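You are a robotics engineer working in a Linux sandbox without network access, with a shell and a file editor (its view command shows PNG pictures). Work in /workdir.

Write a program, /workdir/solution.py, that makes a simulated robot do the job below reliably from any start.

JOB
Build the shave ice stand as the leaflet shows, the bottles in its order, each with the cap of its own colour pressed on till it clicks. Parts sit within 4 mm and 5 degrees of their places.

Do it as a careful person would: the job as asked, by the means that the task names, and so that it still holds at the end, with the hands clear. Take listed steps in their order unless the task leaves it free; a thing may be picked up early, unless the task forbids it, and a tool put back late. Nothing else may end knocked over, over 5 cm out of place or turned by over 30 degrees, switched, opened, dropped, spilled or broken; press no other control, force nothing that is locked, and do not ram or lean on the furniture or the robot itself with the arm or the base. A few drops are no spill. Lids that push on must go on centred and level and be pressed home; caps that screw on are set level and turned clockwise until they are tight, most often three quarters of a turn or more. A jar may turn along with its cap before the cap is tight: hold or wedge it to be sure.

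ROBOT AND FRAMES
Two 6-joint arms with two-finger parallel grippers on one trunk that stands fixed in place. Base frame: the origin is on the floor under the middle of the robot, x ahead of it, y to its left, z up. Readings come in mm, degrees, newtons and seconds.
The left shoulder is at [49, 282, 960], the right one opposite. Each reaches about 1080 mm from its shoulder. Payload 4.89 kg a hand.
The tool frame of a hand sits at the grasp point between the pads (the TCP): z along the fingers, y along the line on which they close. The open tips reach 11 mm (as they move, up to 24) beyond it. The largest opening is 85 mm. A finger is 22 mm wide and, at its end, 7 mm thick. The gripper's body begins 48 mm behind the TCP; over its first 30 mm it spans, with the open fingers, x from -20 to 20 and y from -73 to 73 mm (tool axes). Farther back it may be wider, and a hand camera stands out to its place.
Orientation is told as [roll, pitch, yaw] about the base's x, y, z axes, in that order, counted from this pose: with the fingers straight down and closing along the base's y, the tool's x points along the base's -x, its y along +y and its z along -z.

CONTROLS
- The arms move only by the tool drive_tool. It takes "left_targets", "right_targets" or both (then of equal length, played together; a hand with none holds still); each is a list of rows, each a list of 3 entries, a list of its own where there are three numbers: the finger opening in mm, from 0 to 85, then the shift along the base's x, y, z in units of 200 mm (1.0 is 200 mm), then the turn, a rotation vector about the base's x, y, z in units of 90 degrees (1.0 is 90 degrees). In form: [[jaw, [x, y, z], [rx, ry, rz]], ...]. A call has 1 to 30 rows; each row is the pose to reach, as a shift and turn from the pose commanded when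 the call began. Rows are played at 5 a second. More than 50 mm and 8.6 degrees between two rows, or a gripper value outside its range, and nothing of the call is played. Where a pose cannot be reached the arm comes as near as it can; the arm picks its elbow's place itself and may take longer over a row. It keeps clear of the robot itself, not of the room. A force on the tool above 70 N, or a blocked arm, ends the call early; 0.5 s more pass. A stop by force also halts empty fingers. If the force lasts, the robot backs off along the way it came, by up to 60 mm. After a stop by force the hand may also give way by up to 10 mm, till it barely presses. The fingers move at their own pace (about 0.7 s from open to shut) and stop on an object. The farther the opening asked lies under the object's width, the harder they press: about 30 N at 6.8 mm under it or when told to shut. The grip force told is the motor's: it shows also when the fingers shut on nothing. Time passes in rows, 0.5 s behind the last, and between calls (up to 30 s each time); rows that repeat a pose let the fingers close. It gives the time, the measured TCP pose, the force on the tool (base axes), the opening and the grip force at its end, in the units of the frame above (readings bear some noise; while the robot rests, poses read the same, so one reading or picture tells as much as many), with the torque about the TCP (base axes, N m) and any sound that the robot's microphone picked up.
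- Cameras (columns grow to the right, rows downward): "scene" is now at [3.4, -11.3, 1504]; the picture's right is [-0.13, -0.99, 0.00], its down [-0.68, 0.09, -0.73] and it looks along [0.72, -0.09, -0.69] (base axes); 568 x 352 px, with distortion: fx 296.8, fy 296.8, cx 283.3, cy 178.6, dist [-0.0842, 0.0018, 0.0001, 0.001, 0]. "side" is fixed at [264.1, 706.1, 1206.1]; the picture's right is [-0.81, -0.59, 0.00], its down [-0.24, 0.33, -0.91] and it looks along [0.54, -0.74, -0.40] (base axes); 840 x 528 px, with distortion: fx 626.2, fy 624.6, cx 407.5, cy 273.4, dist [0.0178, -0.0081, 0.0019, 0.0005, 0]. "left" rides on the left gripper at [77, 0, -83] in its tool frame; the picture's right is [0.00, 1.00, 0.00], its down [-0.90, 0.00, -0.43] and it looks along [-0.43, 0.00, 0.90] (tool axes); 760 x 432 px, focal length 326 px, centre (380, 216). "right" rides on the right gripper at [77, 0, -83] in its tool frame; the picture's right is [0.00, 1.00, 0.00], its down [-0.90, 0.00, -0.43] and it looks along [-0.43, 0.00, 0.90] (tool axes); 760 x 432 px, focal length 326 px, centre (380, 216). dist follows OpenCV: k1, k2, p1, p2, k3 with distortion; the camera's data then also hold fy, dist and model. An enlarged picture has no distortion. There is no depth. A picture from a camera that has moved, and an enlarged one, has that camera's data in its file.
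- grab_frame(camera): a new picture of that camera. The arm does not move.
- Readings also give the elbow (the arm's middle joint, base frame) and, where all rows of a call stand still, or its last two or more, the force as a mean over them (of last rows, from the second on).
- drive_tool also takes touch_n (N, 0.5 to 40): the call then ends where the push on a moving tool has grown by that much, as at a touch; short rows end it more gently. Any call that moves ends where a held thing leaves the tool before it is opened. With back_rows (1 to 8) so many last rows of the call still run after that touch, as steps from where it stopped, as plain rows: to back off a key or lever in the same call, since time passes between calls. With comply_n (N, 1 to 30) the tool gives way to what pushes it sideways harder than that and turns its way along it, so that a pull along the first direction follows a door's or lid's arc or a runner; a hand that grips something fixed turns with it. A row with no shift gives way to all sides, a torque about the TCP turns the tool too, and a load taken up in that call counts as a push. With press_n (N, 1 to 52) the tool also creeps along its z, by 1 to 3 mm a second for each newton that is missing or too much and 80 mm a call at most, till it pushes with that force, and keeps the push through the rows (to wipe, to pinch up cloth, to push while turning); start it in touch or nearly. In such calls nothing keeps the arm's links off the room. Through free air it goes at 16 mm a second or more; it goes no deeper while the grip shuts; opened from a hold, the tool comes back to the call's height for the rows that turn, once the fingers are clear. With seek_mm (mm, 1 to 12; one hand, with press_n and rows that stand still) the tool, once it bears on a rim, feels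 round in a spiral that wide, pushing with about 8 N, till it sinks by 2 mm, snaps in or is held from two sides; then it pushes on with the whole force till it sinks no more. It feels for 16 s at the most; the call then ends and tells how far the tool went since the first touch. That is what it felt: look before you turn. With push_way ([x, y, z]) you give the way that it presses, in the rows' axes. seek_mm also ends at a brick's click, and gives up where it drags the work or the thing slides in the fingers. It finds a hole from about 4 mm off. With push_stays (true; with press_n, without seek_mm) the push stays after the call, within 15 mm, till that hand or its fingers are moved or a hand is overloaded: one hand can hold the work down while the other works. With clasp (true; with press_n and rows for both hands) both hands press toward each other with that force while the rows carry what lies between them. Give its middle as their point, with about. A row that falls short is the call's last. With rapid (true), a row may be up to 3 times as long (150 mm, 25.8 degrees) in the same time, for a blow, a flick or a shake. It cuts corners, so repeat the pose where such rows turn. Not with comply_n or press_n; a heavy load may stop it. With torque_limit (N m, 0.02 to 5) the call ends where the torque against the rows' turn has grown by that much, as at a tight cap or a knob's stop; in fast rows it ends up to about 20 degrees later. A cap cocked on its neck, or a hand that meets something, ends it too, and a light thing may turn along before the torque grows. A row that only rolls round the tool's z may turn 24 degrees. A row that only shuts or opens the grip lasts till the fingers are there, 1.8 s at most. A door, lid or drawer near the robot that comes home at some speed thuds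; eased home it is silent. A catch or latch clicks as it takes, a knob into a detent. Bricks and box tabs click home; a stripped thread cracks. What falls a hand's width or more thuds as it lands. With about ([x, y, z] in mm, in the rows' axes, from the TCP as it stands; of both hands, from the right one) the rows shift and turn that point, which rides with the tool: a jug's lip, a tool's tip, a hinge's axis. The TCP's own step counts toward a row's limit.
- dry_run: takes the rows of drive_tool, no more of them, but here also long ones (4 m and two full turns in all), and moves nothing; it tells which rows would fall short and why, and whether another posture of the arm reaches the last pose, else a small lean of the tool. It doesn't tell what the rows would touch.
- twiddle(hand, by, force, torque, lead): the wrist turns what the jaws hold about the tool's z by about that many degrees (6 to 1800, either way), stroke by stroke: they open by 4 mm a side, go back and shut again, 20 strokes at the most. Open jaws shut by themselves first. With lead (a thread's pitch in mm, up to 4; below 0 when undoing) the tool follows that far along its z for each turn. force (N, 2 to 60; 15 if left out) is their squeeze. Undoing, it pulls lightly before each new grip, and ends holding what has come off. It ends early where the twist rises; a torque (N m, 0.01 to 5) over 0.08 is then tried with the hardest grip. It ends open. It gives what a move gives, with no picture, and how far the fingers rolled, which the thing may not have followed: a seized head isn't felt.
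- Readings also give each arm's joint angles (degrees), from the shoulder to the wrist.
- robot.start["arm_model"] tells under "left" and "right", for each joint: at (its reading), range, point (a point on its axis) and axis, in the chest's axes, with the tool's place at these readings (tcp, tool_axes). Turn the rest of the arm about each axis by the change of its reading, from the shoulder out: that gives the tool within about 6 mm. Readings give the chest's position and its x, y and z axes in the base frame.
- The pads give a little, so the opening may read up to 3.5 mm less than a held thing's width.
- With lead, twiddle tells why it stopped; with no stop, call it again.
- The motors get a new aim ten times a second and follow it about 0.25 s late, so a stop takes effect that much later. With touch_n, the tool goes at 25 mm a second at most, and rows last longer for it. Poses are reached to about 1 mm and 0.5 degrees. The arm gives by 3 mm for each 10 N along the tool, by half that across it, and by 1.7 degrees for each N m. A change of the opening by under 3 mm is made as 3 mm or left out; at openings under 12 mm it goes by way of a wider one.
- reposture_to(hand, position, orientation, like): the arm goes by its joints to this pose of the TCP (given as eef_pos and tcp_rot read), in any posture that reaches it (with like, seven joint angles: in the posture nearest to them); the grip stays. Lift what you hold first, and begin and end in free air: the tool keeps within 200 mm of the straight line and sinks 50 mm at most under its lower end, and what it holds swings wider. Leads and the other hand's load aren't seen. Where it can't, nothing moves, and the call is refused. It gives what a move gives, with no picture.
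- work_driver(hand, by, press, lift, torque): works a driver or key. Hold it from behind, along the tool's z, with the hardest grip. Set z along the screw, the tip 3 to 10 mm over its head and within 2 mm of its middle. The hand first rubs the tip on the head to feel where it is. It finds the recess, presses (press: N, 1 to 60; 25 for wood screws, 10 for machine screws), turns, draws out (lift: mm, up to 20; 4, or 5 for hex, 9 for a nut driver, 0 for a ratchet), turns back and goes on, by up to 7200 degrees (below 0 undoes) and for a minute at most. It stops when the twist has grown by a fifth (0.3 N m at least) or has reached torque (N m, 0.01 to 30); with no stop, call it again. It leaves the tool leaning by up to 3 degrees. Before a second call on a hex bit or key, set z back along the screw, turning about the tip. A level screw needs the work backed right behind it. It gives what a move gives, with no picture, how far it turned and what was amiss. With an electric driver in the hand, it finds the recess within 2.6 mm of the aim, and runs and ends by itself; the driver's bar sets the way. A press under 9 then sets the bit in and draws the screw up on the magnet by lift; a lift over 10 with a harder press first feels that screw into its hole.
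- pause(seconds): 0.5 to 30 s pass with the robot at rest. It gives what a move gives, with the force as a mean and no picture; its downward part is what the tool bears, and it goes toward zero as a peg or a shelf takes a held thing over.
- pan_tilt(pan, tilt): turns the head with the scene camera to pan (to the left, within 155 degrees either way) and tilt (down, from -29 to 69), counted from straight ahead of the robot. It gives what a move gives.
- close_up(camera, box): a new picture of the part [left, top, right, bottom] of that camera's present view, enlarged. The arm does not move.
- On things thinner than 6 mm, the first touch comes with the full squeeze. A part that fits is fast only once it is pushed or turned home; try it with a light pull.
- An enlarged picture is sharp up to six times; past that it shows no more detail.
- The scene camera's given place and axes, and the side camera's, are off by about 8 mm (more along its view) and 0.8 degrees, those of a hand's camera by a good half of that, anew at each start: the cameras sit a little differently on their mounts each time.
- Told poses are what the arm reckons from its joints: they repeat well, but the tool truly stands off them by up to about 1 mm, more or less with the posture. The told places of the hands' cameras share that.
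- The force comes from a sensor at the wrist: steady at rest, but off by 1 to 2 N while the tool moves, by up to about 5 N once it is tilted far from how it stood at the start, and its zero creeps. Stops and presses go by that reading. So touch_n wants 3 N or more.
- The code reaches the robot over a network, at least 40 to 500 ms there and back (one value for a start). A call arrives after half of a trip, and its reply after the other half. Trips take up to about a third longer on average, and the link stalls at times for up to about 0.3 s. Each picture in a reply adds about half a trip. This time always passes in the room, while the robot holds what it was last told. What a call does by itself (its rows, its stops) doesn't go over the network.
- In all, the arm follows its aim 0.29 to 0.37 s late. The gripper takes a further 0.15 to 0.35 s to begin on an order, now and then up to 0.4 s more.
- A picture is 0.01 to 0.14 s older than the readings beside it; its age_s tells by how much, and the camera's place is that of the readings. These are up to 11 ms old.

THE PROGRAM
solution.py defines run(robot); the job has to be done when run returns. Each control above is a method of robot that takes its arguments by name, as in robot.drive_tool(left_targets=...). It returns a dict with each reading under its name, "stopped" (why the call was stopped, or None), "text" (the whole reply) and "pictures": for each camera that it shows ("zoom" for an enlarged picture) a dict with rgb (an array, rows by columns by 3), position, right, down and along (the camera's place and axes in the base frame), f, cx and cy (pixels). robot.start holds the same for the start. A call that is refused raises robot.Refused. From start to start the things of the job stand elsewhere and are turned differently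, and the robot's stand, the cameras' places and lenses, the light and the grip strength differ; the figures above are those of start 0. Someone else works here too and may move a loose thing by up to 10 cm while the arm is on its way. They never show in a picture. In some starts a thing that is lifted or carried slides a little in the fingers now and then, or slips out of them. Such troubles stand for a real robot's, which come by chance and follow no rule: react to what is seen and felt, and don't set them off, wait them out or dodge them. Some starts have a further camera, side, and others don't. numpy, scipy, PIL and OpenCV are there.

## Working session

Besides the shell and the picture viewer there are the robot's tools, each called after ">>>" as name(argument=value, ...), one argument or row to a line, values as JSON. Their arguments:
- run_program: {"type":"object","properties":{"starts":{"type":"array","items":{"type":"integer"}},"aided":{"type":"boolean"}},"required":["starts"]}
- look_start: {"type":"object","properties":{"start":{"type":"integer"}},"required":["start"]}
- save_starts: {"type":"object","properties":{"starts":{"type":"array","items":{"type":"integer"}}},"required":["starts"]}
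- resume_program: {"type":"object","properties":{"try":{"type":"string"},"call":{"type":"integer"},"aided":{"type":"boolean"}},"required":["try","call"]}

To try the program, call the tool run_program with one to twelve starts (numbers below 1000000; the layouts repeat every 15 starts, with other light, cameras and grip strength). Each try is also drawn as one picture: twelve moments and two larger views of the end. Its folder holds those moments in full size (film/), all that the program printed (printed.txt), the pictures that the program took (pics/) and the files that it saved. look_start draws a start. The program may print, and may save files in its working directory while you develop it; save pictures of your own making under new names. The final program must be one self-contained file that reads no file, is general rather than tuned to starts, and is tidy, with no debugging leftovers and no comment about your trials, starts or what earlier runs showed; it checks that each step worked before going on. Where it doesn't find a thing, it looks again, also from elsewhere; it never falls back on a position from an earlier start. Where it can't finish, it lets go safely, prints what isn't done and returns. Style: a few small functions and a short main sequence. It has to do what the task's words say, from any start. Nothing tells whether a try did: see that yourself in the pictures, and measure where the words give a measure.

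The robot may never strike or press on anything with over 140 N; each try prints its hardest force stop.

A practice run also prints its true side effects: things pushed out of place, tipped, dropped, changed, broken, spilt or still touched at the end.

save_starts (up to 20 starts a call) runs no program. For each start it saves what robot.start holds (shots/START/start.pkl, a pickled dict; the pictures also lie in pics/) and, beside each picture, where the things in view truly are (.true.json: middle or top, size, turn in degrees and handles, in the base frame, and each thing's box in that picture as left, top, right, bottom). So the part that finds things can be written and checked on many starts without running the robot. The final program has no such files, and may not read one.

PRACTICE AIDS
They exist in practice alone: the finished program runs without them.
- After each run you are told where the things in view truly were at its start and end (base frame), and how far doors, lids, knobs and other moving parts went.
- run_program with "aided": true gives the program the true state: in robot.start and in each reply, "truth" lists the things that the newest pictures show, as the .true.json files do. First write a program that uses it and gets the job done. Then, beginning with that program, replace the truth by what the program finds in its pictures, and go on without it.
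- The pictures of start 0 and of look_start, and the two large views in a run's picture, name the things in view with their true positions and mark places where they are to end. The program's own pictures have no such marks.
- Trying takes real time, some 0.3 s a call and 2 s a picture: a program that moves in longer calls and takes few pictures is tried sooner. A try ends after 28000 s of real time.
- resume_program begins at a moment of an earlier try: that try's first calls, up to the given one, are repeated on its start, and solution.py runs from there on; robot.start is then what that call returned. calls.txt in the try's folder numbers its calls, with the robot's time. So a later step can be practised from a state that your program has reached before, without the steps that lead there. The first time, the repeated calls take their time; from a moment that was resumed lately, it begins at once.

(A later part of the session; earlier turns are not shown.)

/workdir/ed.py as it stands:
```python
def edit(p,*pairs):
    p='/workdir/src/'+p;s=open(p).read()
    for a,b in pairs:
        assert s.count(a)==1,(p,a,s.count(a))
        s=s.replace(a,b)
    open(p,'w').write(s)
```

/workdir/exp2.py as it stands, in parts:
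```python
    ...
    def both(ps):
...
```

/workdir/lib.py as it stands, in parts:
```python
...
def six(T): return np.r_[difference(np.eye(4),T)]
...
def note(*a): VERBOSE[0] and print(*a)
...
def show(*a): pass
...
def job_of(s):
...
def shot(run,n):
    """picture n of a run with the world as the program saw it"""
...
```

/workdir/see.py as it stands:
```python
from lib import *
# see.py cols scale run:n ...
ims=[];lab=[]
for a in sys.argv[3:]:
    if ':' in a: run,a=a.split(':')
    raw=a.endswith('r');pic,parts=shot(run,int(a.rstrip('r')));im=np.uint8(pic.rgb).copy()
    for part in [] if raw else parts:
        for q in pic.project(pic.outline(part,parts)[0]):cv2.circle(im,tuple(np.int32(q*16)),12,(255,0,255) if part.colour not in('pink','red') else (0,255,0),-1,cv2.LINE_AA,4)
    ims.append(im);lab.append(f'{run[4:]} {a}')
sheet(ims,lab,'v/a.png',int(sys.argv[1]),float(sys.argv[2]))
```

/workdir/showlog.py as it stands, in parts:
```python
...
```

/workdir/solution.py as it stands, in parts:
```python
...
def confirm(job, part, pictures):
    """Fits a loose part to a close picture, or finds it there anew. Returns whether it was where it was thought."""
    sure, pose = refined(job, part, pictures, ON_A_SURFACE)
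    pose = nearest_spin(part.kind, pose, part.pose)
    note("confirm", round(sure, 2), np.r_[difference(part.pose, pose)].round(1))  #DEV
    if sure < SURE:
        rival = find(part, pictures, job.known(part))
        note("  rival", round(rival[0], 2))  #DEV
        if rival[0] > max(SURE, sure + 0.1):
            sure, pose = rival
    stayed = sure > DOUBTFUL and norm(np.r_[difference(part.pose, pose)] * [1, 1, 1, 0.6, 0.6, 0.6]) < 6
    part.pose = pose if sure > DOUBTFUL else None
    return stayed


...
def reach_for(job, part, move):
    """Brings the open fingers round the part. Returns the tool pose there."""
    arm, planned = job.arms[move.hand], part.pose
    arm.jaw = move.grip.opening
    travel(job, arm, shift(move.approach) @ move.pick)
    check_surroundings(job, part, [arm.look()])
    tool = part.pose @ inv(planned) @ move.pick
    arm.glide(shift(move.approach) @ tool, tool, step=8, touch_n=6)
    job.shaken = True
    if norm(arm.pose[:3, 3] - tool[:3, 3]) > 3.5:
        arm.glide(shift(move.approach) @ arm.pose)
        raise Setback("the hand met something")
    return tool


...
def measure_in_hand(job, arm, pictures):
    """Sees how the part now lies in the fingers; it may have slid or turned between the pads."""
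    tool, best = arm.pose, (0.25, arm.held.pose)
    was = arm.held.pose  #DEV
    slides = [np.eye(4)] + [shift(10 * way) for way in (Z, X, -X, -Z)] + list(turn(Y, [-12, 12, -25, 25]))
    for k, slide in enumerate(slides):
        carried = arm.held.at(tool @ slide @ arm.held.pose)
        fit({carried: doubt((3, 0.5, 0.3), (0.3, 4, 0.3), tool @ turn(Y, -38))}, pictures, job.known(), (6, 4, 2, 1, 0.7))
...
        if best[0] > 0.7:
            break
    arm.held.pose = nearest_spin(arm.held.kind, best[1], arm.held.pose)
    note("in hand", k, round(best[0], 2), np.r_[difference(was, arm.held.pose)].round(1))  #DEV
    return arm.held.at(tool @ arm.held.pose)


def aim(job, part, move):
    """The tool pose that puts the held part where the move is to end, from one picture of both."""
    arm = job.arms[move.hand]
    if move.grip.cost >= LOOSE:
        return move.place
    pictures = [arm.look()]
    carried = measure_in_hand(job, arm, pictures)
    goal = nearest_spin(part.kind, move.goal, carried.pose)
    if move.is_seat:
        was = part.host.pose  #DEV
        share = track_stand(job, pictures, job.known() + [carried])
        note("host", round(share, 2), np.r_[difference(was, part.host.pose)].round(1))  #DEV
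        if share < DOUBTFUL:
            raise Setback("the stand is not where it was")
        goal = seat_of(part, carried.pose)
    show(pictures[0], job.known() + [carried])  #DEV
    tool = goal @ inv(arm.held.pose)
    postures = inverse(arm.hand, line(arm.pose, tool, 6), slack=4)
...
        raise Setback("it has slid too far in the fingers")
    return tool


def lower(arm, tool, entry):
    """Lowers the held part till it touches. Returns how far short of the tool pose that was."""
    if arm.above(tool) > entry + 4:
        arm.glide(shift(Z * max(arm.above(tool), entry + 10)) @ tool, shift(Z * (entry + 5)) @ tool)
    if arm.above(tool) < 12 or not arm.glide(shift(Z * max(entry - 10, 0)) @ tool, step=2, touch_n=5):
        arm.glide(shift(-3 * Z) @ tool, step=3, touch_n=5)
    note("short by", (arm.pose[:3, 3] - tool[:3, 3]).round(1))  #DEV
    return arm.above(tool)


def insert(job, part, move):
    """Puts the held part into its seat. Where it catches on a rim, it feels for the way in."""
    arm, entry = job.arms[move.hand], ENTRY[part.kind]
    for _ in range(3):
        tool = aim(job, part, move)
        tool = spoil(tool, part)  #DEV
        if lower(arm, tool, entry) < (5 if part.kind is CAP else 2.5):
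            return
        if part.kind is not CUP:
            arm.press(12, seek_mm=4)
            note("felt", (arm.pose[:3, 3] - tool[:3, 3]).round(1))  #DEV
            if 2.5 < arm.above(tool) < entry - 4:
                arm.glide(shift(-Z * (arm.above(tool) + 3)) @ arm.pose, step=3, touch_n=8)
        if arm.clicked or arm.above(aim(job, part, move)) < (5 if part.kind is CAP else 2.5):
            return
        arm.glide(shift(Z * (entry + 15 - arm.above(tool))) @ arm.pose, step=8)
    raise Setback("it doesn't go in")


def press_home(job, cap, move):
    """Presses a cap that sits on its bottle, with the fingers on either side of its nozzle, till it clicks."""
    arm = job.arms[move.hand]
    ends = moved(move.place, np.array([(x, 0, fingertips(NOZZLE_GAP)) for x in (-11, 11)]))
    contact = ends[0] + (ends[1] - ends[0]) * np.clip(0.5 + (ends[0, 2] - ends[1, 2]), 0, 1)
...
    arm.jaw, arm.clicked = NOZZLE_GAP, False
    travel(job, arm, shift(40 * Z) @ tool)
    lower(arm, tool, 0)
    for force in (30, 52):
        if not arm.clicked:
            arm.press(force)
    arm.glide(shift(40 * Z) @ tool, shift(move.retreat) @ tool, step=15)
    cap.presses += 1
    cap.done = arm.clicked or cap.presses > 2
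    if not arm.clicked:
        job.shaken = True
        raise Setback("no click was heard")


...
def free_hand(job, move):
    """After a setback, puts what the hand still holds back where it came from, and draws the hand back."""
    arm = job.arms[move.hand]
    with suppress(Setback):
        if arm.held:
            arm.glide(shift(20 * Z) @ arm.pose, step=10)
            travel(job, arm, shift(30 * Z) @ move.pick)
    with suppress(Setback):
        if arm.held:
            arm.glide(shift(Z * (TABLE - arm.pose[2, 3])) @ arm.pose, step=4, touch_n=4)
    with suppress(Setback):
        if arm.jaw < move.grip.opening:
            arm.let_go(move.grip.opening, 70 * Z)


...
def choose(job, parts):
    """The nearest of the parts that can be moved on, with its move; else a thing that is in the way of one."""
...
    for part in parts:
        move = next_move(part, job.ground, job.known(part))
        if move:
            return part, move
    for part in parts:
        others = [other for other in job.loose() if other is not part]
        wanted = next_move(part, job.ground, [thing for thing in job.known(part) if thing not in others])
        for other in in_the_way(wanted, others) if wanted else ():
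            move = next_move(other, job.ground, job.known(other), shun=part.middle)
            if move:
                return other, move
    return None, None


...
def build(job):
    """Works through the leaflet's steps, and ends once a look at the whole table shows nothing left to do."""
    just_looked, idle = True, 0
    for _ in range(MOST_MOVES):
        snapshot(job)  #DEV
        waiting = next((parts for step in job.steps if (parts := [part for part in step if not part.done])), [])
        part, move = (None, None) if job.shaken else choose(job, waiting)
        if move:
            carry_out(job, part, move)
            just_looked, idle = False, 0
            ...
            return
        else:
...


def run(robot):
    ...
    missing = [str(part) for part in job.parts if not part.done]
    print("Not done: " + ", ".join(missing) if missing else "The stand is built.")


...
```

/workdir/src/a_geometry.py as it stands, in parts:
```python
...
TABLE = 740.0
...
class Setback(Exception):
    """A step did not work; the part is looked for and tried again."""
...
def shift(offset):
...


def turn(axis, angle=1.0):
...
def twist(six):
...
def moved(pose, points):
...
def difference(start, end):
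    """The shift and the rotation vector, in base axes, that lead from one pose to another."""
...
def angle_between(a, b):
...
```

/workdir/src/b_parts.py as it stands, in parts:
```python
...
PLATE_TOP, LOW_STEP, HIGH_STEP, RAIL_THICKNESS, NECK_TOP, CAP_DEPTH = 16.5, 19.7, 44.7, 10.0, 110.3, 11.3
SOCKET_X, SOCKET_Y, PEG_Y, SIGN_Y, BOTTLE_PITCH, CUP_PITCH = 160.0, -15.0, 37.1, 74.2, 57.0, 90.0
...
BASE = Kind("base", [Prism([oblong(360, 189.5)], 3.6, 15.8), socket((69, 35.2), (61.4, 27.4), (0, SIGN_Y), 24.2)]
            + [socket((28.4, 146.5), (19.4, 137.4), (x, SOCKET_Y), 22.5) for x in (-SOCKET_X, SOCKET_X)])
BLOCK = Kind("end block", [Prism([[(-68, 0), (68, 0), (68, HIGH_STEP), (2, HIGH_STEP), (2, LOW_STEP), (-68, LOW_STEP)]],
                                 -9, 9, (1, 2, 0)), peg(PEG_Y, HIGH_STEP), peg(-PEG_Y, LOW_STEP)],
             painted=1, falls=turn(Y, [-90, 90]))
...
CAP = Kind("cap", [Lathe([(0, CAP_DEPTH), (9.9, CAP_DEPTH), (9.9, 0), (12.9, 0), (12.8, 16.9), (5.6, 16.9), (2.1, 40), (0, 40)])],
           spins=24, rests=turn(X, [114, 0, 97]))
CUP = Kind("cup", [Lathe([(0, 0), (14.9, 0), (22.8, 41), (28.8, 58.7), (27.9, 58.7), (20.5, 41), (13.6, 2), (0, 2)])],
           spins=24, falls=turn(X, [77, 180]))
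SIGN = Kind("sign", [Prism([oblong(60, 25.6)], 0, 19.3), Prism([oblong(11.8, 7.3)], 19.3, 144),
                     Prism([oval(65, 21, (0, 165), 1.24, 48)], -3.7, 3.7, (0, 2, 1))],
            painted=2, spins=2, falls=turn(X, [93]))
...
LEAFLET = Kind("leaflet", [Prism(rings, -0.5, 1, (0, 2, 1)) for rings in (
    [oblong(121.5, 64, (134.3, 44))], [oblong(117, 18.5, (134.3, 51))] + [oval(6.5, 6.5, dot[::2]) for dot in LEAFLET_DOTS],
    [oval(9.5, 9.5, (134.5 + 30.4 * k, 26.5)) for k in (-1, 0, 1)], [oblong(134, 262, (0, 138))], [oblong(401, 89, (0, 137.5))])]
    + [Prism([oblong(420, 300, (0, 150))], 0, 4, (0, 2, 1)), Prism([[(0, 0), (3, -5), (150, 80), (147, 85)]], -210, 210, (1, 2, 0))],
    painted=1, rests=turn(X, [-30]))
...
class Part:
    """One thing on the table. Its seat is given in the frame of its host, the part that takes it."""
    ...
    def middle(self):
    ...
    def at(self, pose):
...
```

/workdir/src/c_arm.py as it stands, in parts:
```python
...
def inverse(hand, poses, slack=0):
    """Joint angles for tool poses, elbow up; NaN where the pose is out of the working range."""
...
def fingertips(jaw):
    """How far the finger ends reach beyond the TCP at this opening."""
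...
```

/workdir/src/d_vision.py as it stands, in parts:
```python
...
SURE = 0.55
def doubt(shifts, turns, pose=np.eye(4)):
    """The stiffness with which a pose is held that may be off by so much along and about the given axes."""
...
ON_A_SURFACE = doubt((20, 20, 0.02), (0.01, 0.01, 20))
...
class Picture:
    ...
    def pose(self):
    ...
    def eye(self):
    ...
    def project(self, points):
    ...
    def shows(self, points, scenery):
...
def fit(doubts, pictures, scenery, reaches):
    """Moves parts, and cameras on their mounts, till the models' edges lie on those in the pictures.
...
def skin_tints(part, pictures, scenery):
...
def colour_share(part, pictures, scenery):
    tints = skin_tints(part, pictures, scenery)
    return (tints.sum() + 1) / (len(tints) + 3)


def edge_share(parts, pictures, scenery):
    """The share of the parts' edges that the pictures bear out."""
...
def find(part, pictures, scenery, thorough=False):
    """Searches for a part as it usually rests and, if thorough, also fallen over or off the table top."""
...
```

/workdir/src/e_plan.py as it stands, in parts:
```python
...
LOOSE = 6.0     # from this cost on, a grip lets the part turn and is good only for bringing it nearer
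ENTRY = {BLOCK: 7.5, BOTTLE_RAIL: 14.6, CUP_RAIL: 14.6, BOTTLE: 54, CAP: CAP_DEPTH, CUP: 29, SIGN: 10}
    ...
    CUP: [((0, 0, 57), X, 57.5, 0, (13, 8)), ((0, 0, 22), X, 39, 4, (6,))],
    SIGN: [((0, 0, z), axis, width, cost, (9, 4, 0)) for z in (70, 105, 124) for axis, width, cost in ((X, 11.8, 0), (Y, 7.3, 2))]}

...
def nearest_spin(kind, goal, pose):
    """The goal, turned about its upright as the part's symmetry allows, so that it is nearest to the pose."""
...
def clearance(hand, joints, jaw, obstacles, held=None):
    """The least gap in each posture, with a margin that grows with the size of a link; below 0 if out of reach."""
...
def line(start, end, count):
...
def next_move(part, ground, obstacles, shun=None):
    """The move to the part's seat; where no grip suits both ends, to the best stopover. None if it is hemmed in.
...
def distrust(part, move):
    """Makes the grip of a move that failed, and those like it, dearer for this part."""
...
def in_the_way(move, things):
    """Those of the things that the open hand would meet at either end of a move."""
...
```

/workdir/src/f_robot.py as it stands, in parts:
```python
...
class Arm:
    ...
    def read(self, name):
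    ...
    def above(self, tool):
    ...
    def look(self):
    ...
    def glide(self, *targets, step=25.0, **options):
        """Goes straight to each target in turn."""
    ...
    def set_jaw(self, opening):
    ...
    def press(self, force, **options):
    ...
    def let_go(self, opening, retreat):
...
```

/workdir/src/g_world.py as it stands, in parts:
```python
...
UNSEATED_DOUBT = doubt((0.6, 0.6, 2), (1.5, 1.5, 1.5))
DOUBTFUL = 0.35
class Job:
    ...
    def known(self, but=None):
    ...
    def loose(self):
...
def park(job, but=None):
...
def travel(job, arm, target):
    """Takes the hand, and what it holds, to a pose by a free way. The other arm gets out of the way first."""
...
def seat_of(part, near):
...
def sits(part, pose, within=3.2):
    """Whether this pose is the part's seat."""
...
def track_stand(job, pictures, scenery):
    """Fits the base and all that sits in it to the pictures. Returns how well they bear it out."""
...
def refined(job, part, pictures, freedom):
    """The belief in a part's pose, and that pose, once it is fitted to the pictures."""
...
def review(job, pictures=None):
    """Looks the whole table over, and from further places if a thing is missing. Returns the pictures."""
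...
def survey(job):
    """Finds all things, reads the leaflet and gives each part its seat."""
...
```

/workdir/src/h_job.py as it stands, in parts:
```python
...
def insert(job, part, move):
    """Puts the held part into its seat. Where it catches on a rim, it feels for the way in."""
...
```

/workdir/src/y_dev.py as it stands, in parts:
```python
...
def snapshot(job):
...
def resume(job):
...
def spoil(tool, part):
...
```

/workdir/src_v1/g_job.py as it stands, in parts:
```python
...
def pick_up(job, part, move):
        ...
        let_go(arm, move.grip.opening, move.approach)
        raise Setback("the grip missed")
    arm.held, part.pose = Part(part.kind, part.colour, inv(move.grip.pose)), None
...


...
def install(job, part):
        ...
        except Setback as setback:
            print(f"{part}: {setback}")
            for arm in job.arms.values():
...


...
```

View /workdir/v/a.png

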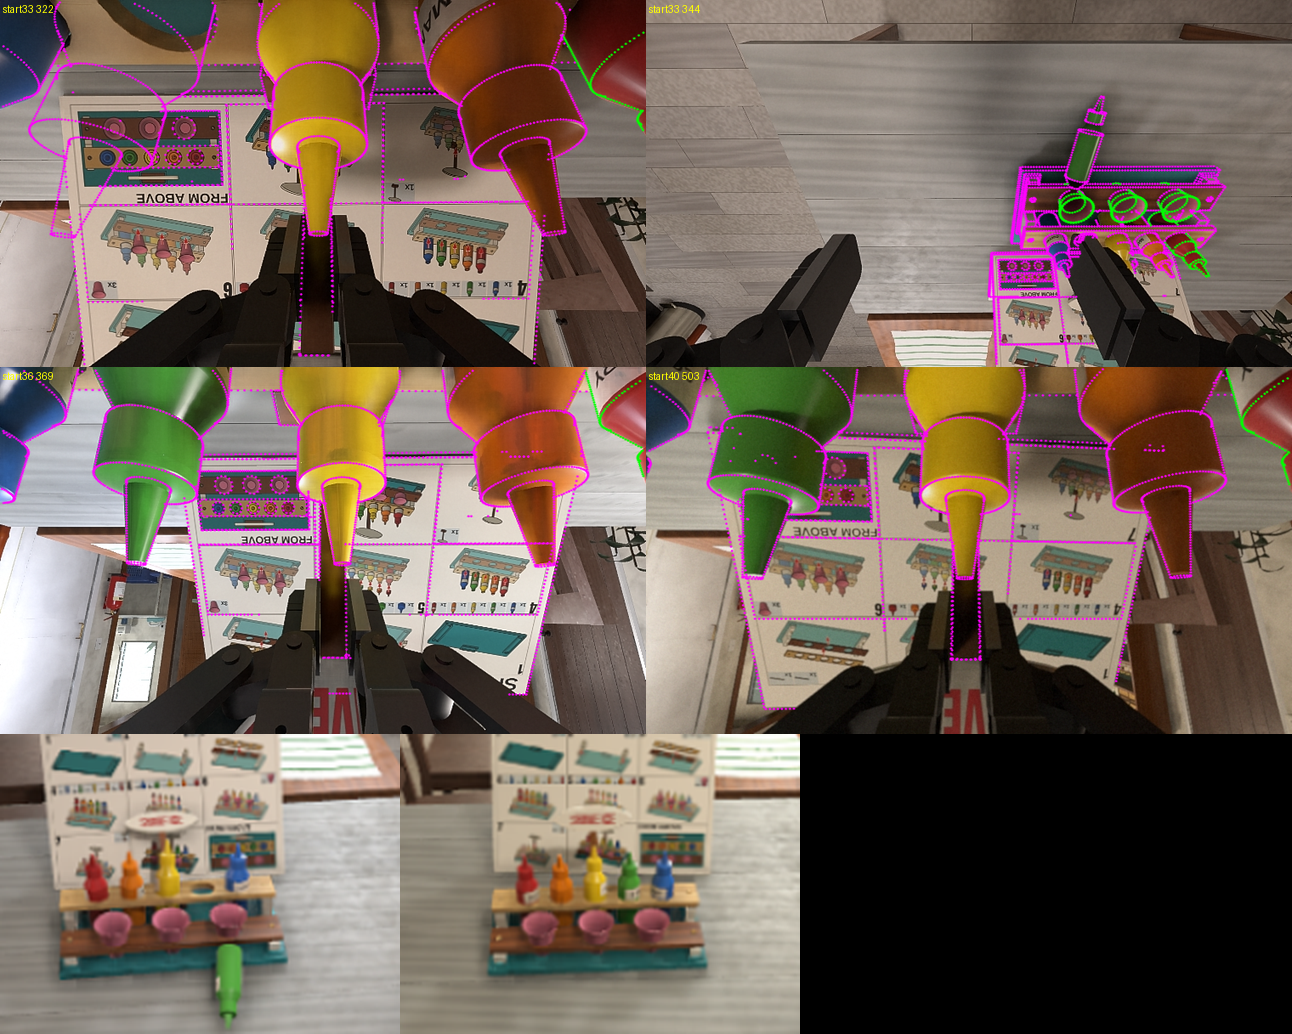

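```bash
cd /workdir && export OMP_NUM_THREADS=1 OPENBLAS_NUM_THREADS=1 && grep -n "^==\|!!\|thud\|check green bottle" runs/010_start33/notes.txt | sed -n '10,34p' | cut -c1-110; grep -A8 "== green cap.*seat .*0 10.0\|== green cap.*seat [0-9]\.0" runs/010_start33/notes.txt | cut -c1-150; grep -h -A7 "== .* cap .* seat [0-9]*.0 [0-3]\?0.0" runs/010_start3[5678]/notes.txt runs/010_start42/notes.txt | grep "\[30, \|\[52, " | sed -E 's/.*F\[/F[/; s/\[(30|52), \[0, 0, -1\]\]/\1/; s/heard://' | tr -s ' ' | tr '\n' ';' | cut -c1-1200
```

```text
229:== orange bottle left 19 0.8 seat 30.0 30.0
248:== green cap left 26 0.0 seat 54.0 60.0
268:== green cap right 26 0.0 seat 20.0 20.0
277:== blue cap left 26 0.3 seat 54.0 60.0
279:!! stopped in row 5 (right hand): the held thing left the tool; the commanded pose is now the measured one
280:== blue cap left 26 0.0 seat 44.0 70.0
301:== blue cap right 26 0.0 seat 11.0 10.0
310:== yellow cap left 26 0.0 seat 54.0 60.0
331:== yellow cap right 26 0.0 seat 20.0 20.0
339:== orange cap left 26 0.0 seat 44.0 70.0
360:== orange cap left 26 0.0 seat 20.0 20.0
367:== red cap left 41 10.6 stop 48.0 48.0
384:== red cap left 26 0.3 seat 37.0 60.0
403:== red cap left 26 0.0 seat 21.0 20.0
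410:== pink cup right 57.5 0.0 seat 0.0 0.0
430:== pink cup right 57.5 0.0 seat 10.0 10.0
449:== pink cup right 57.5 0.0 seat 30.0 30.0
468:== brown sign right 11.8 0.0 seat 40.0 40.0
535:  check green bottle 0.0 [ 0.2 -0.7 -0.5] [-0.3  0.1 -0. ] True
581:  check green bottle 0.7 [-0. -0.  0.] [ 0.  -0.  -0.1] False
632:  check green bottle 0.67 [-0.1  0.3 -0. ] [-0.   0.   0.1] False
677:  check green bottle 0.69 [ 0.  -0.1 -0. ] [ 0.  -0.  -0.1] False
F[-3.7 -0.9 29.6] w15.6/15 g3 30 snap;F[-1.3 -0.4 29. ] w15.6/15 g2 30 snap;F[-0.7 0.4 30. ] w15.6/15 g2 30 snap;F[-1.3 -1.1 29.7] w15.6/15 g2 30 snap;F[-0.7 -0.8 30.4] w15.6/15 g3 30 snap;F[-2.6 -1.9 29.6] w15.2/15 g3 30 snap;F[-1.3 -0.7 29.6] w15.2/15 g2 30 snap;F[ 0.6 -2.1 30.4] w15.2/15 g3 30 snap;F[-1.6 -2.3 29.6] w15.2/15 g2 30 snap;F[-2.8 -3.9 29.4] w15.6/15 g2 30 snap;F[ 1.2 0.6 29.9] w15.3/15 g2 30 snap;F[ 0.6 1.3 30.4] w15.6/15 g2 30 snap;F[ 0.1 0.8 31. ] w15.6/15 g4 30 snap;F[-0.4 1.7 28.5] w15.3/15 g2 30 snap;F[-0.1 -0.1 29.1] w14.7/15 g2 30 snap;F[-1.1 -0.5 30.8] w15.1/15 g2 30 snap;F[-2.1 0.1 30.2] w15.1/15 g3 30 snap;F[-0.9 0.1 30. ] w15.1/15 g2 30 snap;F[-0.3 -0.9 29.9] w15.6/15 g3 30 snap;F[-3.1 -0.2 29.6] w15.1/15 g2 30 snap;F[-0.8 -0.3 29.3] w11.5/15 g24 30 snap;F[-3. 1.3 30.7] w15.1/15 g2 30 snap;F[-1.3 0.3 29.4] w15.7/15 g3 30 snap;F[-1.1 -1.2 29.6] w15.7/15 g3 30 snap;F[-0.6 -1. 31.5] w15.7/15 g4 30 snap;
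```

```bash
cd /workdir && export OMP_NUM_THREADS=1 OPENBLAS_NUM_THREADS=1 && sed -n '266,282p' runs/010_start33/notes.txt | cut -c1-170; grep -h -B5 -A2 "w11.5/15" runs/010_start*/notes.txt | cut -c1-150 | head -9; sed -n '283,467p' runs/010_start33/notes.txt | grep "pic" | tr -d '\n'; python see.py 3 0.6 010_start33:$(sed -n '283,467p' runs/010_start33/notes.txt | grep "pic" | awk '{print $2}' | sed -n '2p;3p;5p;14p;19p;22p' | tr '\n' ' ')
```

```text
after 0.85 [-0.4  0.3  1.7] [-0.3 -0.7  0. ] 
   pic 174
== green cap right 26 0.0 seat 20.0 20.0
   175 t=471/817 l [ 794.7  396.2 1087.7] F[0.2 0.7 0.4] w37.5/38 g0   
   176 t=474/823 l [ 400.1  560.2 1099.8] F[-0.1  0.2 -0.5] w37.5/38 g0   
   177 t=480/827 r [ 921.3 -106.5  939. ] F[ 0.9 -0.9  0.8] w15.6/15 g0   
   178 t=482/829 r [ 920.9 -106.5  903.8] F[ 0.5 -0.2  1.1] w15.6/15 g0   
   179 t=484/831 r [ 921.3 -105.8  900.5] F[0.8 0.  2.2] w15.6/15 g0 [5] stopped in row 4 (right hand): TOUCH 
short by [0.1 0.5 1.6]
   180 t=488/839 r [ 921.9 -105.8  898.7] F[ 0.6 -0.5 29.4] w12.3/15 g7 [30, [0, 0, -1]]  heard: snap
   181 t=490/844 r [ 904.5 -110.9  973.6] F[0.7 0.  0.1] w11.1/15 g2   
== blue cap left 26 0.3 seat 54.0 60.0
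   182 t=494/850 r [ 881.3 -220.3 1020.1] F[1.1 0.1 0.4] w14.7/15 g0  stopped in row 5 (right hand): the held thing left the tool 
!! stopped in row 5 (right hand): the held thing left the tool; the commanded pose is now the measured one
== blue cap left 26 0.0 seat 44.0 70.0
   183 t=500/857 r [ 400.7 -559.7 1099.8] F[ 1.4 -0.3  0.3] w14.7/15 g0   
   184 t=504/862 l [775.6 445.6 854.9] F[ 0.   0.3 -2.8] w37.5/38 g0   
== blue cap right 26 0.0 seat 9.0 10.0
   188 t=496/878 r [ 892.3 -215.7  937.9] F[-0.1 -0.6  2.3] w14.8/15 g0   
   189 t=498/880 r [ 891.2 -216.5  902.9] F[ 0.3 -0.8  1.9] w14.8/15 g0   
   190 t=500/882 r [ 892.2 -215.9  899.7] F[ 0.1 -0.4  3.3] w14.8/15 g0 [5] stopped in row 4 (right hand): TOUCH 
short by [0.2 0.2 1.5]
   191 t=504/891 r [ 893.5 -215.3  897.8] F[-0.8 -0.3 29.3] w11.5/15 g24 [30, [0, 0, -1]]  heard: snap
   192 t=506/895 r [ 882.7 -219.   975.1] F[ 0.4 -0.8  0.7] w15.7/15 g0   
== red cap right 26 0.0 seat 44.0 70.0
   pic 185   pic 191   pic 197   pic 207   pic 213   pic 219   pic 228   pic 234   pic 240   pic 247   pic 257   pic 259   pic 264   pic 270   pic 278   pic 283   pic 289   pic 291   pic 296   pic 302   pic 304   pic 309   pic 315
```

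View /workdir/v/a.png

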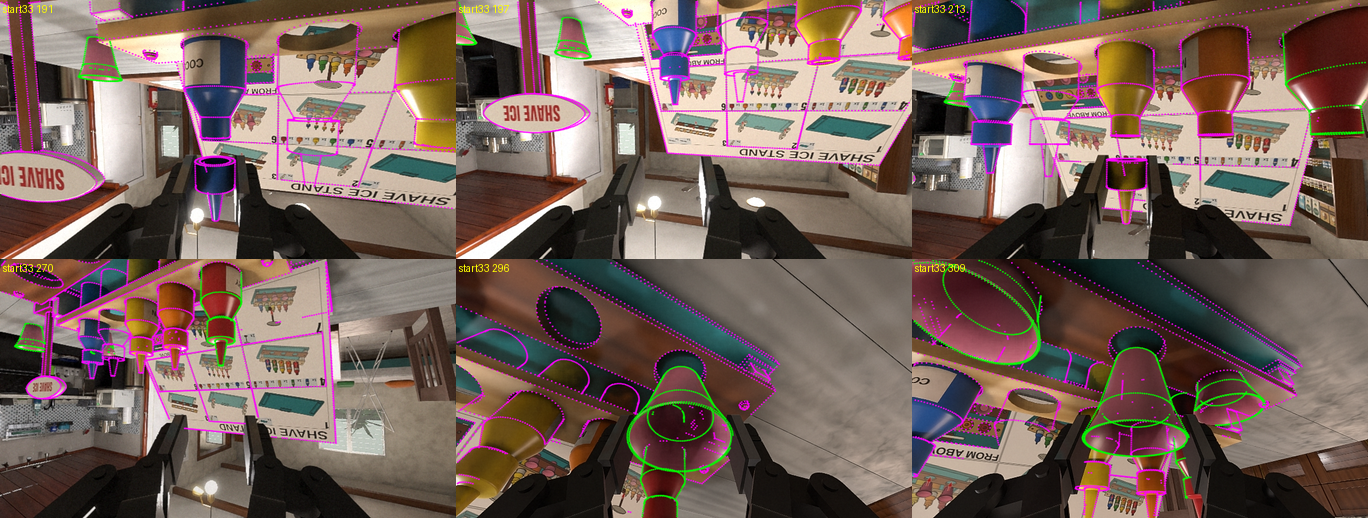

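```bash
cd /workdir && export OMP_NUM_THREADS=1 OPENBLAS_NUM_THREADS=1 && cat > /tmp/a.py <<'E'
import sys;sys.path.insert(0,'/workdir')
from lib import *
# sign beliefs after placing, and false alarms of the "gone" test in after-pictures
for run in ('009_start31','009_start32','010_start33','010_start35','010_start36','010_start37','010_start38','010_start40','010_start42'):
    L=open(f'/workdir/runs/{run}/notes.txt').read().split('\n');head='';low=[]
    for i,l in enumerate(L):
        if l.startswith('=='):head=l
        if l.startswith('after'):
            n=int(L[i+1].split()[1]);pic,parts=shot(run,n)
            if 'sign' in head:
                s=[p for p in parts if p.kind is SIGN][0];t=skin_tints(s,[pic],parts);print(run,n,'sign edges %.2f'%edge_share([s],[pic],parts),len(t),t.mean().round(2),end=' ; ')
            for p in parts:
                if p.kind is not LEAFLET and norm(p.middle-pic.eye)<400:
                    t=skin_tints(p,[pic],parts)
                    if len(t)>15 and t.mean()<0.3:
                        e=edge_share([p],[pic],parts)
                        if e<.55:low.append(f'{n}:{p.colour[:3]}{p.kind.name[:3]} {len(t)} {t.mean():.2f} e{e:.2f}')
    print(low[:7],len(low))
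E
python /tmp/a.py
```

```text
009_start31 337 sign edges 0.88 10 0.13 ; [] 0
009_start32 290 sign edges 0.93 65 0.58 ; [] 0
010_start33 341 sign edges 0.33 18 0.06 ; ['64:oracap 33 0.00 e0.35', '197:grebot 18 0.06 e0.39', '197:grecap 54 0.00 e0.29', '219:grebot 26 0.00 e0.50', '219:grecap 55 0.01 e0.48', '240:grecap 23 0.00 e0.18', '270:grebot 35 0.01 e0.17'] 17
010_start35 324 sign edges 0.91 13 0.22 ; ['311:orabot 42 0.15 e0.52'] 1
010_start36 430 sign edges 0.90 9 0.25 ; [] 0
010_start37 325 sign edges 0.90 11 0.22 ; ['311:orabot 42 0.28 e0.54'] 1
010_start38 318 sign edges 0.71 13 0.15 ; [] 0
010_start40 516 sign edges 0.63 13 0.05 ; ['483:redbot 38 0.22 e0.51'] 1
010_start42 353 sign edges 0.92 13 0.11 ; ['340:blubot 33 0.19 e0.48'] 1
```

```bash
cd /workdir && export OMP_NUM_THREADS=1 OPENBLAS_NUM_THREADS=1 && cat > /tmp/a.py <<'E'
import sys;sys.path.insert(0,'/workdir')
from lib import *
from collections import defaultdict
B=defaultdict(list)
for run in ('009_start31','009_start32','010_start35','010_start36','010_start37','010_start38','010_start41','010_start42','010_start40','010_start33'):
    d=f'/workdir/runs/{run}';ns=sorted(int(x[-7:-4]) for x in glob.glob(d+'/world*.pkl'))[-10:]
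    S=[shot(run,n) for n in ns];pics=[s[0] for s in S];parts=S[-1][1];bad=run[-2:] in('40','33')
    if bad:
        b=[p for p in parts if p.kind is BASE][0];parts=[p for p in parts if p.kind is not SIGN]+[Part(SIGN,'brown',b.pose@shift((0,SIGN_Y,PLATE_TOP)))]
    for p in parts:
        if p.kind is LEAFLET or bad and p.kind is not SIGN:continue
        if bad: fit({p:UNSEATED_DOUBT},pics,parts,(5,3,1.5,1));print(run,six(inv(b.pose@shift((0,SIGN_Y,PLATE_TOP)))@p.pose))
        t=skin_tints(p,pics,parts);B[p.kind.name+'BAD'*bad].append((edge_share([p],pics,parts),t.mean(),len(t)))
        if p.kind is SIGN and not bad and run[-2:] in ('31','35','38'):
            hs=[]
            for pic in pics:
                q=moved(p.pose,p.kind.skin[:200]);q=q[pic.shows(q,parts)];px=np.int32(pic.project(q)+.5)
                hs+=list(cv2.cvtColor(cv2.GaussianBlur(pic.rgb*pic.camera.gains,(0,0),.8),cv2.COLOR_RGB2HSV)[px[:,1],px[:,0]])
            print(np.percentile(hs,[15,50,85],axis=0).T.ravel())
for k,v in B.items(): v=np.array(v);print(k,'edges',v[:,0].min().round(2),np.median(v[:,0]).round(2),'colour',v[:,1].min().round(2),np.median(v[:,1]).round(2),'n',v[:,2].min())
E
python /tmp/a.py
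```

```text
[ 20.74  24.93  37.     0.21   0.49   0.7   57.39  79.54 103.89]
[ 20.32  24.32  33.75   0.21   0.48   0.68  71.06  93.12 124.92]
[20.75 25.69 36.6   0.2   0.46  0.7  56.49 76.35 96.11]
010_start40 [ 0.51 -0.75  0.99 -1.18  0.15  0.08]
010_start33 [ 4.65 -0.13 -3.83  0.06 -3.35 -3.5 ]
base edges 0.76 0.82 colour 0.68 0.76 n 126.0
five-hole rail edges 0.86 0.89 colour 0.53 0.7 n 219.0
three-hole rail edges 0.71 0.79 colour 0.49 0.53 n 256.0
sign edges 0.73 0.88 colour 0.49 0.56 n 168.0
bottle edges 0.61 0.78 colour 0.37 0.55 n 169.0
cup edges 0.64 0.76 colour 0.74 0.84 n 343.0
end block edges 0.75 0.8 colour 0.05 0.23 n 29.0
cap edges 0.75 0.84 colour 0.66 0.8 n 262.0
signBAD edges 0.43 0.44 colour 0.08 0.15 n 245.0
```

```bash
cd /workdir && export OMP_NUM_THREADS=1 OPENBLAS_NUM_THREADS=1 && python - <<'E'
from ed import edit
edit('d_vision.py',("    return (tints.sum() + 1) / (len(tints) + 3)\n","    return (tints.sum() + 5) / (len(tints) + 10)\n"))
edit('e_plan.py',("(9, 4, 0)) for z in (70, 105, 124)","(19, 14, 9, 4)) for z in (70, 105, 124)"))
E
cat > src/h_job.py <<'E'


# ---------------------------------------------------------------- picking and placing

NOZZLE_GAP, CAP_SHOULDER = 16.0, 16.9
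MOST_MOVES = 90


def confirm(job, part, pictures):
    """Fits a loose part to a close picture, or finds it there anew. Returns whether it was where it was thought."""
    sure, pose = refined(job, part, pictures, ON_A_SURFACE)
    pose = nearest_spin(part.kind, pose, part.pose)
    note("confirm", round(sure, 2), np.r_[difference(part.pose, pose)].round(1))  #DEV
    if sure < SURE:
        rival = find(part, pictures, job.known(part))
        note("  rival", round(rival[0], 2))  #DEV
        if rival[0] > max(SURE, sure + 0.1):
            sure, pose = rival
    stayed = sure > DOUBTFUL and norm(np.r_[difference(part.pose, pose)] * [1, 1, 1, 0.6, 0.6, 0.6]) < 6
    part.pose = pose if sure > DOUBTFUL else None
    return stayed


def anything_gone(job, pictures, but):
    """Whether a part near the camera is plainly not where it was."""
    for part in job.known(but):
        if part.kind not in (LEAFLET, BLOCK) and norm(part.middle - pictures[0].eye) < 420:
            tints = skin_tints(part, pictures, job.known())
            if len(tints) > 20 and tints.mean() < 0.08 and edge_share([part], pictures, job.known()) < 0.5:
                note("gone?", part, len(tints), tints.mean())  #DEV
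                return True
    return False


def hover(job, part, move):
    """Brings the open hand near the part for a close look. Returns the tool pose that grips it, if the plan still holds."""
    arm, planned = job.arms[move.hand], part.pose
    arm.jaw = move.grip.opening
    travel(job, arm, shift(move.approach) @ move.pick)
    pictures = [arm.look()]
    stayed = confirm(job, part, pictures)
    job.shaken = part.pose is None or anything_gone(job, pictures, part)
    show(pictures[0], job.known())  #DEV
    return part.pose @ inv(planned) @ move.pick if stayed and not job.shaken else None


def pick_up(job, part, move, tool):
    arm, grip = job.arms[move.hand], move.grip
    arm.glide(shift(move.approach) @ tool, tool, step=8, touch_n=6)
    if norm(arm.pose[:3, 3] - tool[:3, 3]) > 3.5:
        arm.glide(shift(move.approach) @ arm.pose)
        raise Setback("the hand met something")
    arm.set_jaw(12 if grip.cost >= LOOSE else grip.width - (4 if part.kind is CUP else 8))
    if arm.empty or arm.read("width") > grip.width + 4:
        arm.let_go(grip.opening, move.approach)
        raise Setback("the grip missed")
    off_aim = np.r_[difference(np.eye(4), inv(arm.pose) @ tool)] * [1, 0, 1, 0, 1, 0]
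    arm.held, part.pose = part.at(twist(off_aim) @ inv(grip.pose)), None
    rises = shift(np.outer([28, 45, 70], Z)) @ tool
    free = clearance(move.hand, inverse(move.hand, rises), grip.width, job.known(), arm.held) > 1.5
    arm.glide(rises[free.argmax()], step=10)


def measure_in_hand(job, arm, pictures):
    """Sees how the part now lies in the fingers; it may have slid or turned between the pads."""
    tool, best = arm.pose, (0.25, arm.held.pose)
    was = arm.held.pose  #DEV
    slides = [np.eye(4)] + [shift(10 * way) for way in (Z, X, -X, -Z)] + list(turn(Y, [-12, 12, -25, 25]))
    for k, slide in enumerate(slides):
        carried = arm.held.at(tool @ slide @ arm.held.pose)
        fit({carried: doubt((3, 0.5, 0.3), (0.3, 4, 0.3), tool @ turn(Y, -38))}, pictures, job.known(), (6, 4, 2, 1, 0.7))
        best = max(best, (edge_share([carried], pictures, job.known()) - 0.1 * (k > 0), inv(tool) @ carried.pose), key=lambda match: match[0])
        if best[0] > 0.7:
            break
    arm.held.pose = nearest_spin(arm.held.kind, best[1], arm.held.pose)
    note("in hand", k, round(best[0], 2), np.r_[difference(was, arm.held.pose)].round(1))  #DEV


def aim(job, part, move):
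    """The tool pose that puts the held part where the move is to end, from one picture of both."""
    arm = job.arms[move.hand]
    if move.grip.cost >= LOOSE:
        return move.place
    pictures = [arm.look()]
    if part.kind is not SIGN:    # the fingers hide all of the sign but its post
        measure_in_hand(job, arm, pictures)
    carried = arm.held.at(arm.pose @ arm.held.pose)
    goal = nearest_spin(part.kind, move.goal, carried.pose)
    if move.is_seat:
        was = part.host.pose  #DEV
        share = track_stand(job, pictures, job.known() + [carried])
        note("host", round(share, 2), np.r_[difference(was, part.host.pose)].round(1))  #DEV
        if share < DOUBTFUL:
            raise Setback("the stand is not where it was")
        goal = seat_of(part, carried.pose)
    show(pictures[0], job.known() + [carried])  #DEV
    tool = goal @ inv(arm.held.pose)
    postures = inverse(arm.hand, line(arm.pose, tool, 6), slack=4)
    if clearance(arm.hand, postures, move.grip.width + 2, job.known()).min() < -2:
        raise Setback("it has slid too far in the fingers")
    return tool


def lower(arm, tool, entry):
    """Lowers the held part till it touches. Returns how far short of the tool pose that was."""
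    if arm.above(tool) > entry + 4:
        arm.glide(shift(Z * max(arm.above(tool), entry + 10)) @ tool, shift(Z * (entry + 5)) @ tool)
    if arm.above(tool) < 12 or not arm.glide(shift(Z * max(entry - 10, 0)) @ tool, step=2, touch_n=5):
        arm.glide(shift(-3 * Z) @ tool, step=3, touch_n=5)
    note("short by", (arm.pose[:3, 3] - tool[:3, 3]).round(1))  #DEV
    return arm.above(tool)


def insert(job, part, move):
    """Puts the held part into its seat. Where it catches on a rim, it feels for the way in."""
    arm, entry, enough = job.arms[move.hand], ENTRY[part.kind], 5 if part.kind is CAP else 2.5
    for _ in range(1 if part.kind is SIGN else 3):
        tool = aim(job, part, move)
        tool = spoil(tool, part)  #DEV
        if lower(arm, tool, entry) < enough:
            return
        if part.kind is not CUP:
            arm.press(12, seek_mm=4)
            note("felt", (arm.pose[:3, 3] - tool[:3, 3]).round(1))  #DEV
            if 2.5 < arm.above(tool) < entry - 4:
                arm.glide(shift(-Z * (arm.above(tool) + 3)) @ arm.pose, step=3, touch_n=8)
        if arm.clicked or arm.above(aim(job, part, move)) < enough:
            return
        arm.glide(shift(Z * (entry + 15 - arm.above(tool))) @ arm.pose, step=8)
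    raise Setback("it doesn't go in")


def check_seated(job, arm, part):
    """Whether a part that the hand has just left sits in its seat, with nothing amiss around it."""
    pictures = [arm.look()]
    track_stand(job, pictures, job.known())
    sure, pose = refined(job, part, pictures, UNSEATED_DOUBT)
    note("after", round(sure, 2), (moved(pose, part.kind.middle) - moved(seat_of(part, pose), part.kind.middle)).round(1), difference(seat_of(part, pose), pose)[1].round(1), "clicked" * arm.clicked)  #DEV
    show(pictures[0], job.known())  #DEV
    return sure > DOUBTFUL and sits(part, pose, within=4) and not anything_gone(job, pictures, part)


def put_down(job, part, move):
    arm = job.arms[move.hand]
    travel(job, arm, shift(Z * (ENTRY[part.kind] * move.is_seat + 15)) @ move.place)
    if move.is_seat:
        insert(job, part, move)
    else:
        lower(arm, aim(job, part, move), 0)
    pose = arm.pose @ arm.held.pose
    arm.let_go(move.grip.opening, move.retreat)
    if move.is_seat:
        part.pose, part.done = part.host.pose @ part.seat, arm.clicked or part.kind is not CAP
        job.shaken = not check_seated(job, arm, part)
    else:
        part.pose, pictures = nearest_spin(part.kind, move.goal, pose), [arm.look()]
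        confirm(job, part, pictures)
        job.shaken = part.pose is None
        show(pictures[0], job.known())  #DEV


def press_home(job, cap, move):
    """Presses a cap that sits on its bottle, with the fingers on either side of its nozzle, till it clicks."""
    arm = job.arms[move.hand]
    ends = moved(move.place, np.array([(x, 0, fingertips(NOZZLE_GAP)) for x in (-11, 11)]))
    contact = ends[0] + (ends[1] - ends[0]) * np.clip(0.5 + (ends[0, 2] - ends[1, 2]), 0, 1)
    tool = shift(moved(cap.host.pose @ cap.seat, Z * CAP_SHOULDER) - contact) @ move.place
    arm.jaw = NOZZLE_GAP
    travel(job, arm, shift(35 * Z) @ tool)
    lower(arm, tool, 0)
    for force in (30, 52):
        if not arm.clicked:
            arm.press(force)
    cap.presses += 1
    cap.done = arm.clicked or cap.presses > 2
    arm.let_go(move.grip.opening, move.retreat)
    if not arm.clicked:
        raise Setback("no click was heard")
    job.shaken = not check_seated(job, arm, cap)


def free_hand(job, move):
    """After a setback, puts what the hand still holds back where it came from, and draws the hand back."""
    arm = job.arms[move.hand]
    with suppress(Setback):
        if arm.held:
            arm.glide(shift(20 * Z) @ arm.pose, step=10)
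            travel(job, arm, shift(30 * Z) @ move.pick)
    with suppress(Setback):
        if arm.held:
            arm.glide(shift(Z * (TABLE - arm.pose[2, 3])) @ arm.pose, step=2, touch_n=4)
    with suppress(Setback):
        if arm.jaw < move.grip.opening:
            arm.let_go(move.grip.opening, move.approach if arm.held else 70 * Z)


# ---------------------------------------------------------------- the job

def choose(job, parts):
    """The nearest of the parts that can be moved on, with its move; else a thing that is in the way of one."""
    parts = sorted((part for part in parts if part.pose is not None), key=lambda part: 0 if sits(part, part.pose) else part.middle[0])
    for part in parts:
        move = next_move(part, job.ground, job.known(part))
        if move:
            return part, move
    for part in parts:
        others = [other for other in job.loose() if other is not part]
        wanted = next_move(part, job.ground, [thing for thing in job.known(part) if thing not in others])
        for other in in_the_way(wanted, others) if wanted else ():
            move = next_move(other, job.ground, job.known(other), shun=part.middle)
            if move:
                return other, move
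    return None, None


def carry_out(job, part, move):
    note("==", part, move.hand, move.grip.width, round(move.grip.cost, 1), "seat" if move.is_seat else "stop", angle_between(move.pick[:3, 2], -Z).round(), angle_between(move.place[:3, 2], -Z).round())  #DEV
    job.arms[move.hand].clicked = False
    try:
        if part.kind is CAP and sits(part, part.pose, within=5):
            press_home(job, part, move)
        elif (tool := hover(job, part, move)) is not None:
            pick_up(job, part, move, tool)
            put_down(job, part, move)
        else:
            distrust(part, move)
            note("!! moved")  #DEV
    except Setback as setback:
        print(f"{part}: {setback}")
        note("!!", setback)  #DEV
        job.shaken = True
        distrust(part, move)
        free_hand(job, move)


def build(job):
    """Works through the leaflet's steps, and ends once a look at the whole table shows nothing left to do."""
    just_looked, idle = True, 0
    for _ in range(MOST_MOVES):
        snapshot(job)  #DEV
        waiting = next((parts for step in job.steps if (parts := [part for part in step if not part.done])), [])
        part, move = (None, None) if job.shaken else choose(job, waiting)
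        if move:
            carry_out(job, part, move)
            just_looked, idle = False, 0
        elif just_looked and (not waiting or idle > 1):
            return
        else:
            with suppress(Setback):
                review(job)
            job.shaken, just_looked, idle = False, True, idle + 1


def run(robot):
    job = Job(robot)
    for _ in range(3):
        if resume(job): break  #DEV
        with suppress(Setback):
            survey(job)
            break
    if job.ground is not None:
        build(job)
    with suppress(Setback):
        park(job)
    missing = [str(part) for part in job.parts if not part.done]
    print("Not done: " + ", ".join(missing) if missing else "The stand is built.")
E
./build.sh; cat > /tmp/a.py <<'E'
import sys;sys.path.insert(0,'/workdir')
from lib import *
for s in range(15):
    job=job_of(s)
    for st in job.steps[:-1]:
        for p in st:p.pose,p.done=p.host.pose@p.seat,True
    m=next_move(job.sign,job.ground,job.known(job.sign));g=m.grip
    print(s,m.hand[0],g.width,g.cost,m.is_seat,round(angle_between(m.place[:3,2],-Z)),moved(g.pose,Z*fingertips(12)).round(),'cam',round(m.place[2,0],1),end=' | ')
E
python /tmp/a.py
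```

```text
1659 solution.py
0 r 11.8 0.5 True 50 [  0. -11. 115.] cam -0.8 | 1 r 11.8 0.5 True 50 [  0.  11. 115.] cam -0.8 | 2 r 11.8 0.0 True 40 [ 0. 12. 90.] cam -0.6 | 3 r 11.8 0.5 True 50 [  0. -11. 115.] cam -0.8 | 4 r 11.8 0.5 True 50 [  0. -11. 115.] cam -0.8 | 5 r 11.8 0.5 True 50 [  0. -11. 115.] cam -0.8 | 6 r 11.8 0.5 True 50 [  0.  11. 115.] cam -0.8 | 7 r 11.8 0.5 True 50 [  0.  11. 115.] cam -0.8 | 8 r 11.8 0.5 True 50 [  0.  11. 115.] cam -0.8 | 9 r 11.8 0.0 True 40 [ 0. 12. 90.] cam -0.6 | 10 r 11.8 0.5 True 50 [  0.  11. 115.] cam -0.8 | 11 r 11.8 0.5 True 50 [  0.  11. 115.] cam -0.8 | 12 r 11.8 0.5 True 50 [  0.  11. 115.] cam -0.8 | 13 r 11.8 0.5 True 50 [  0.  11. 115.] cam -0.8 | 14 r 11.8 0.5 True 50 [  0.  11. 115.] cam -0.8 | 
```

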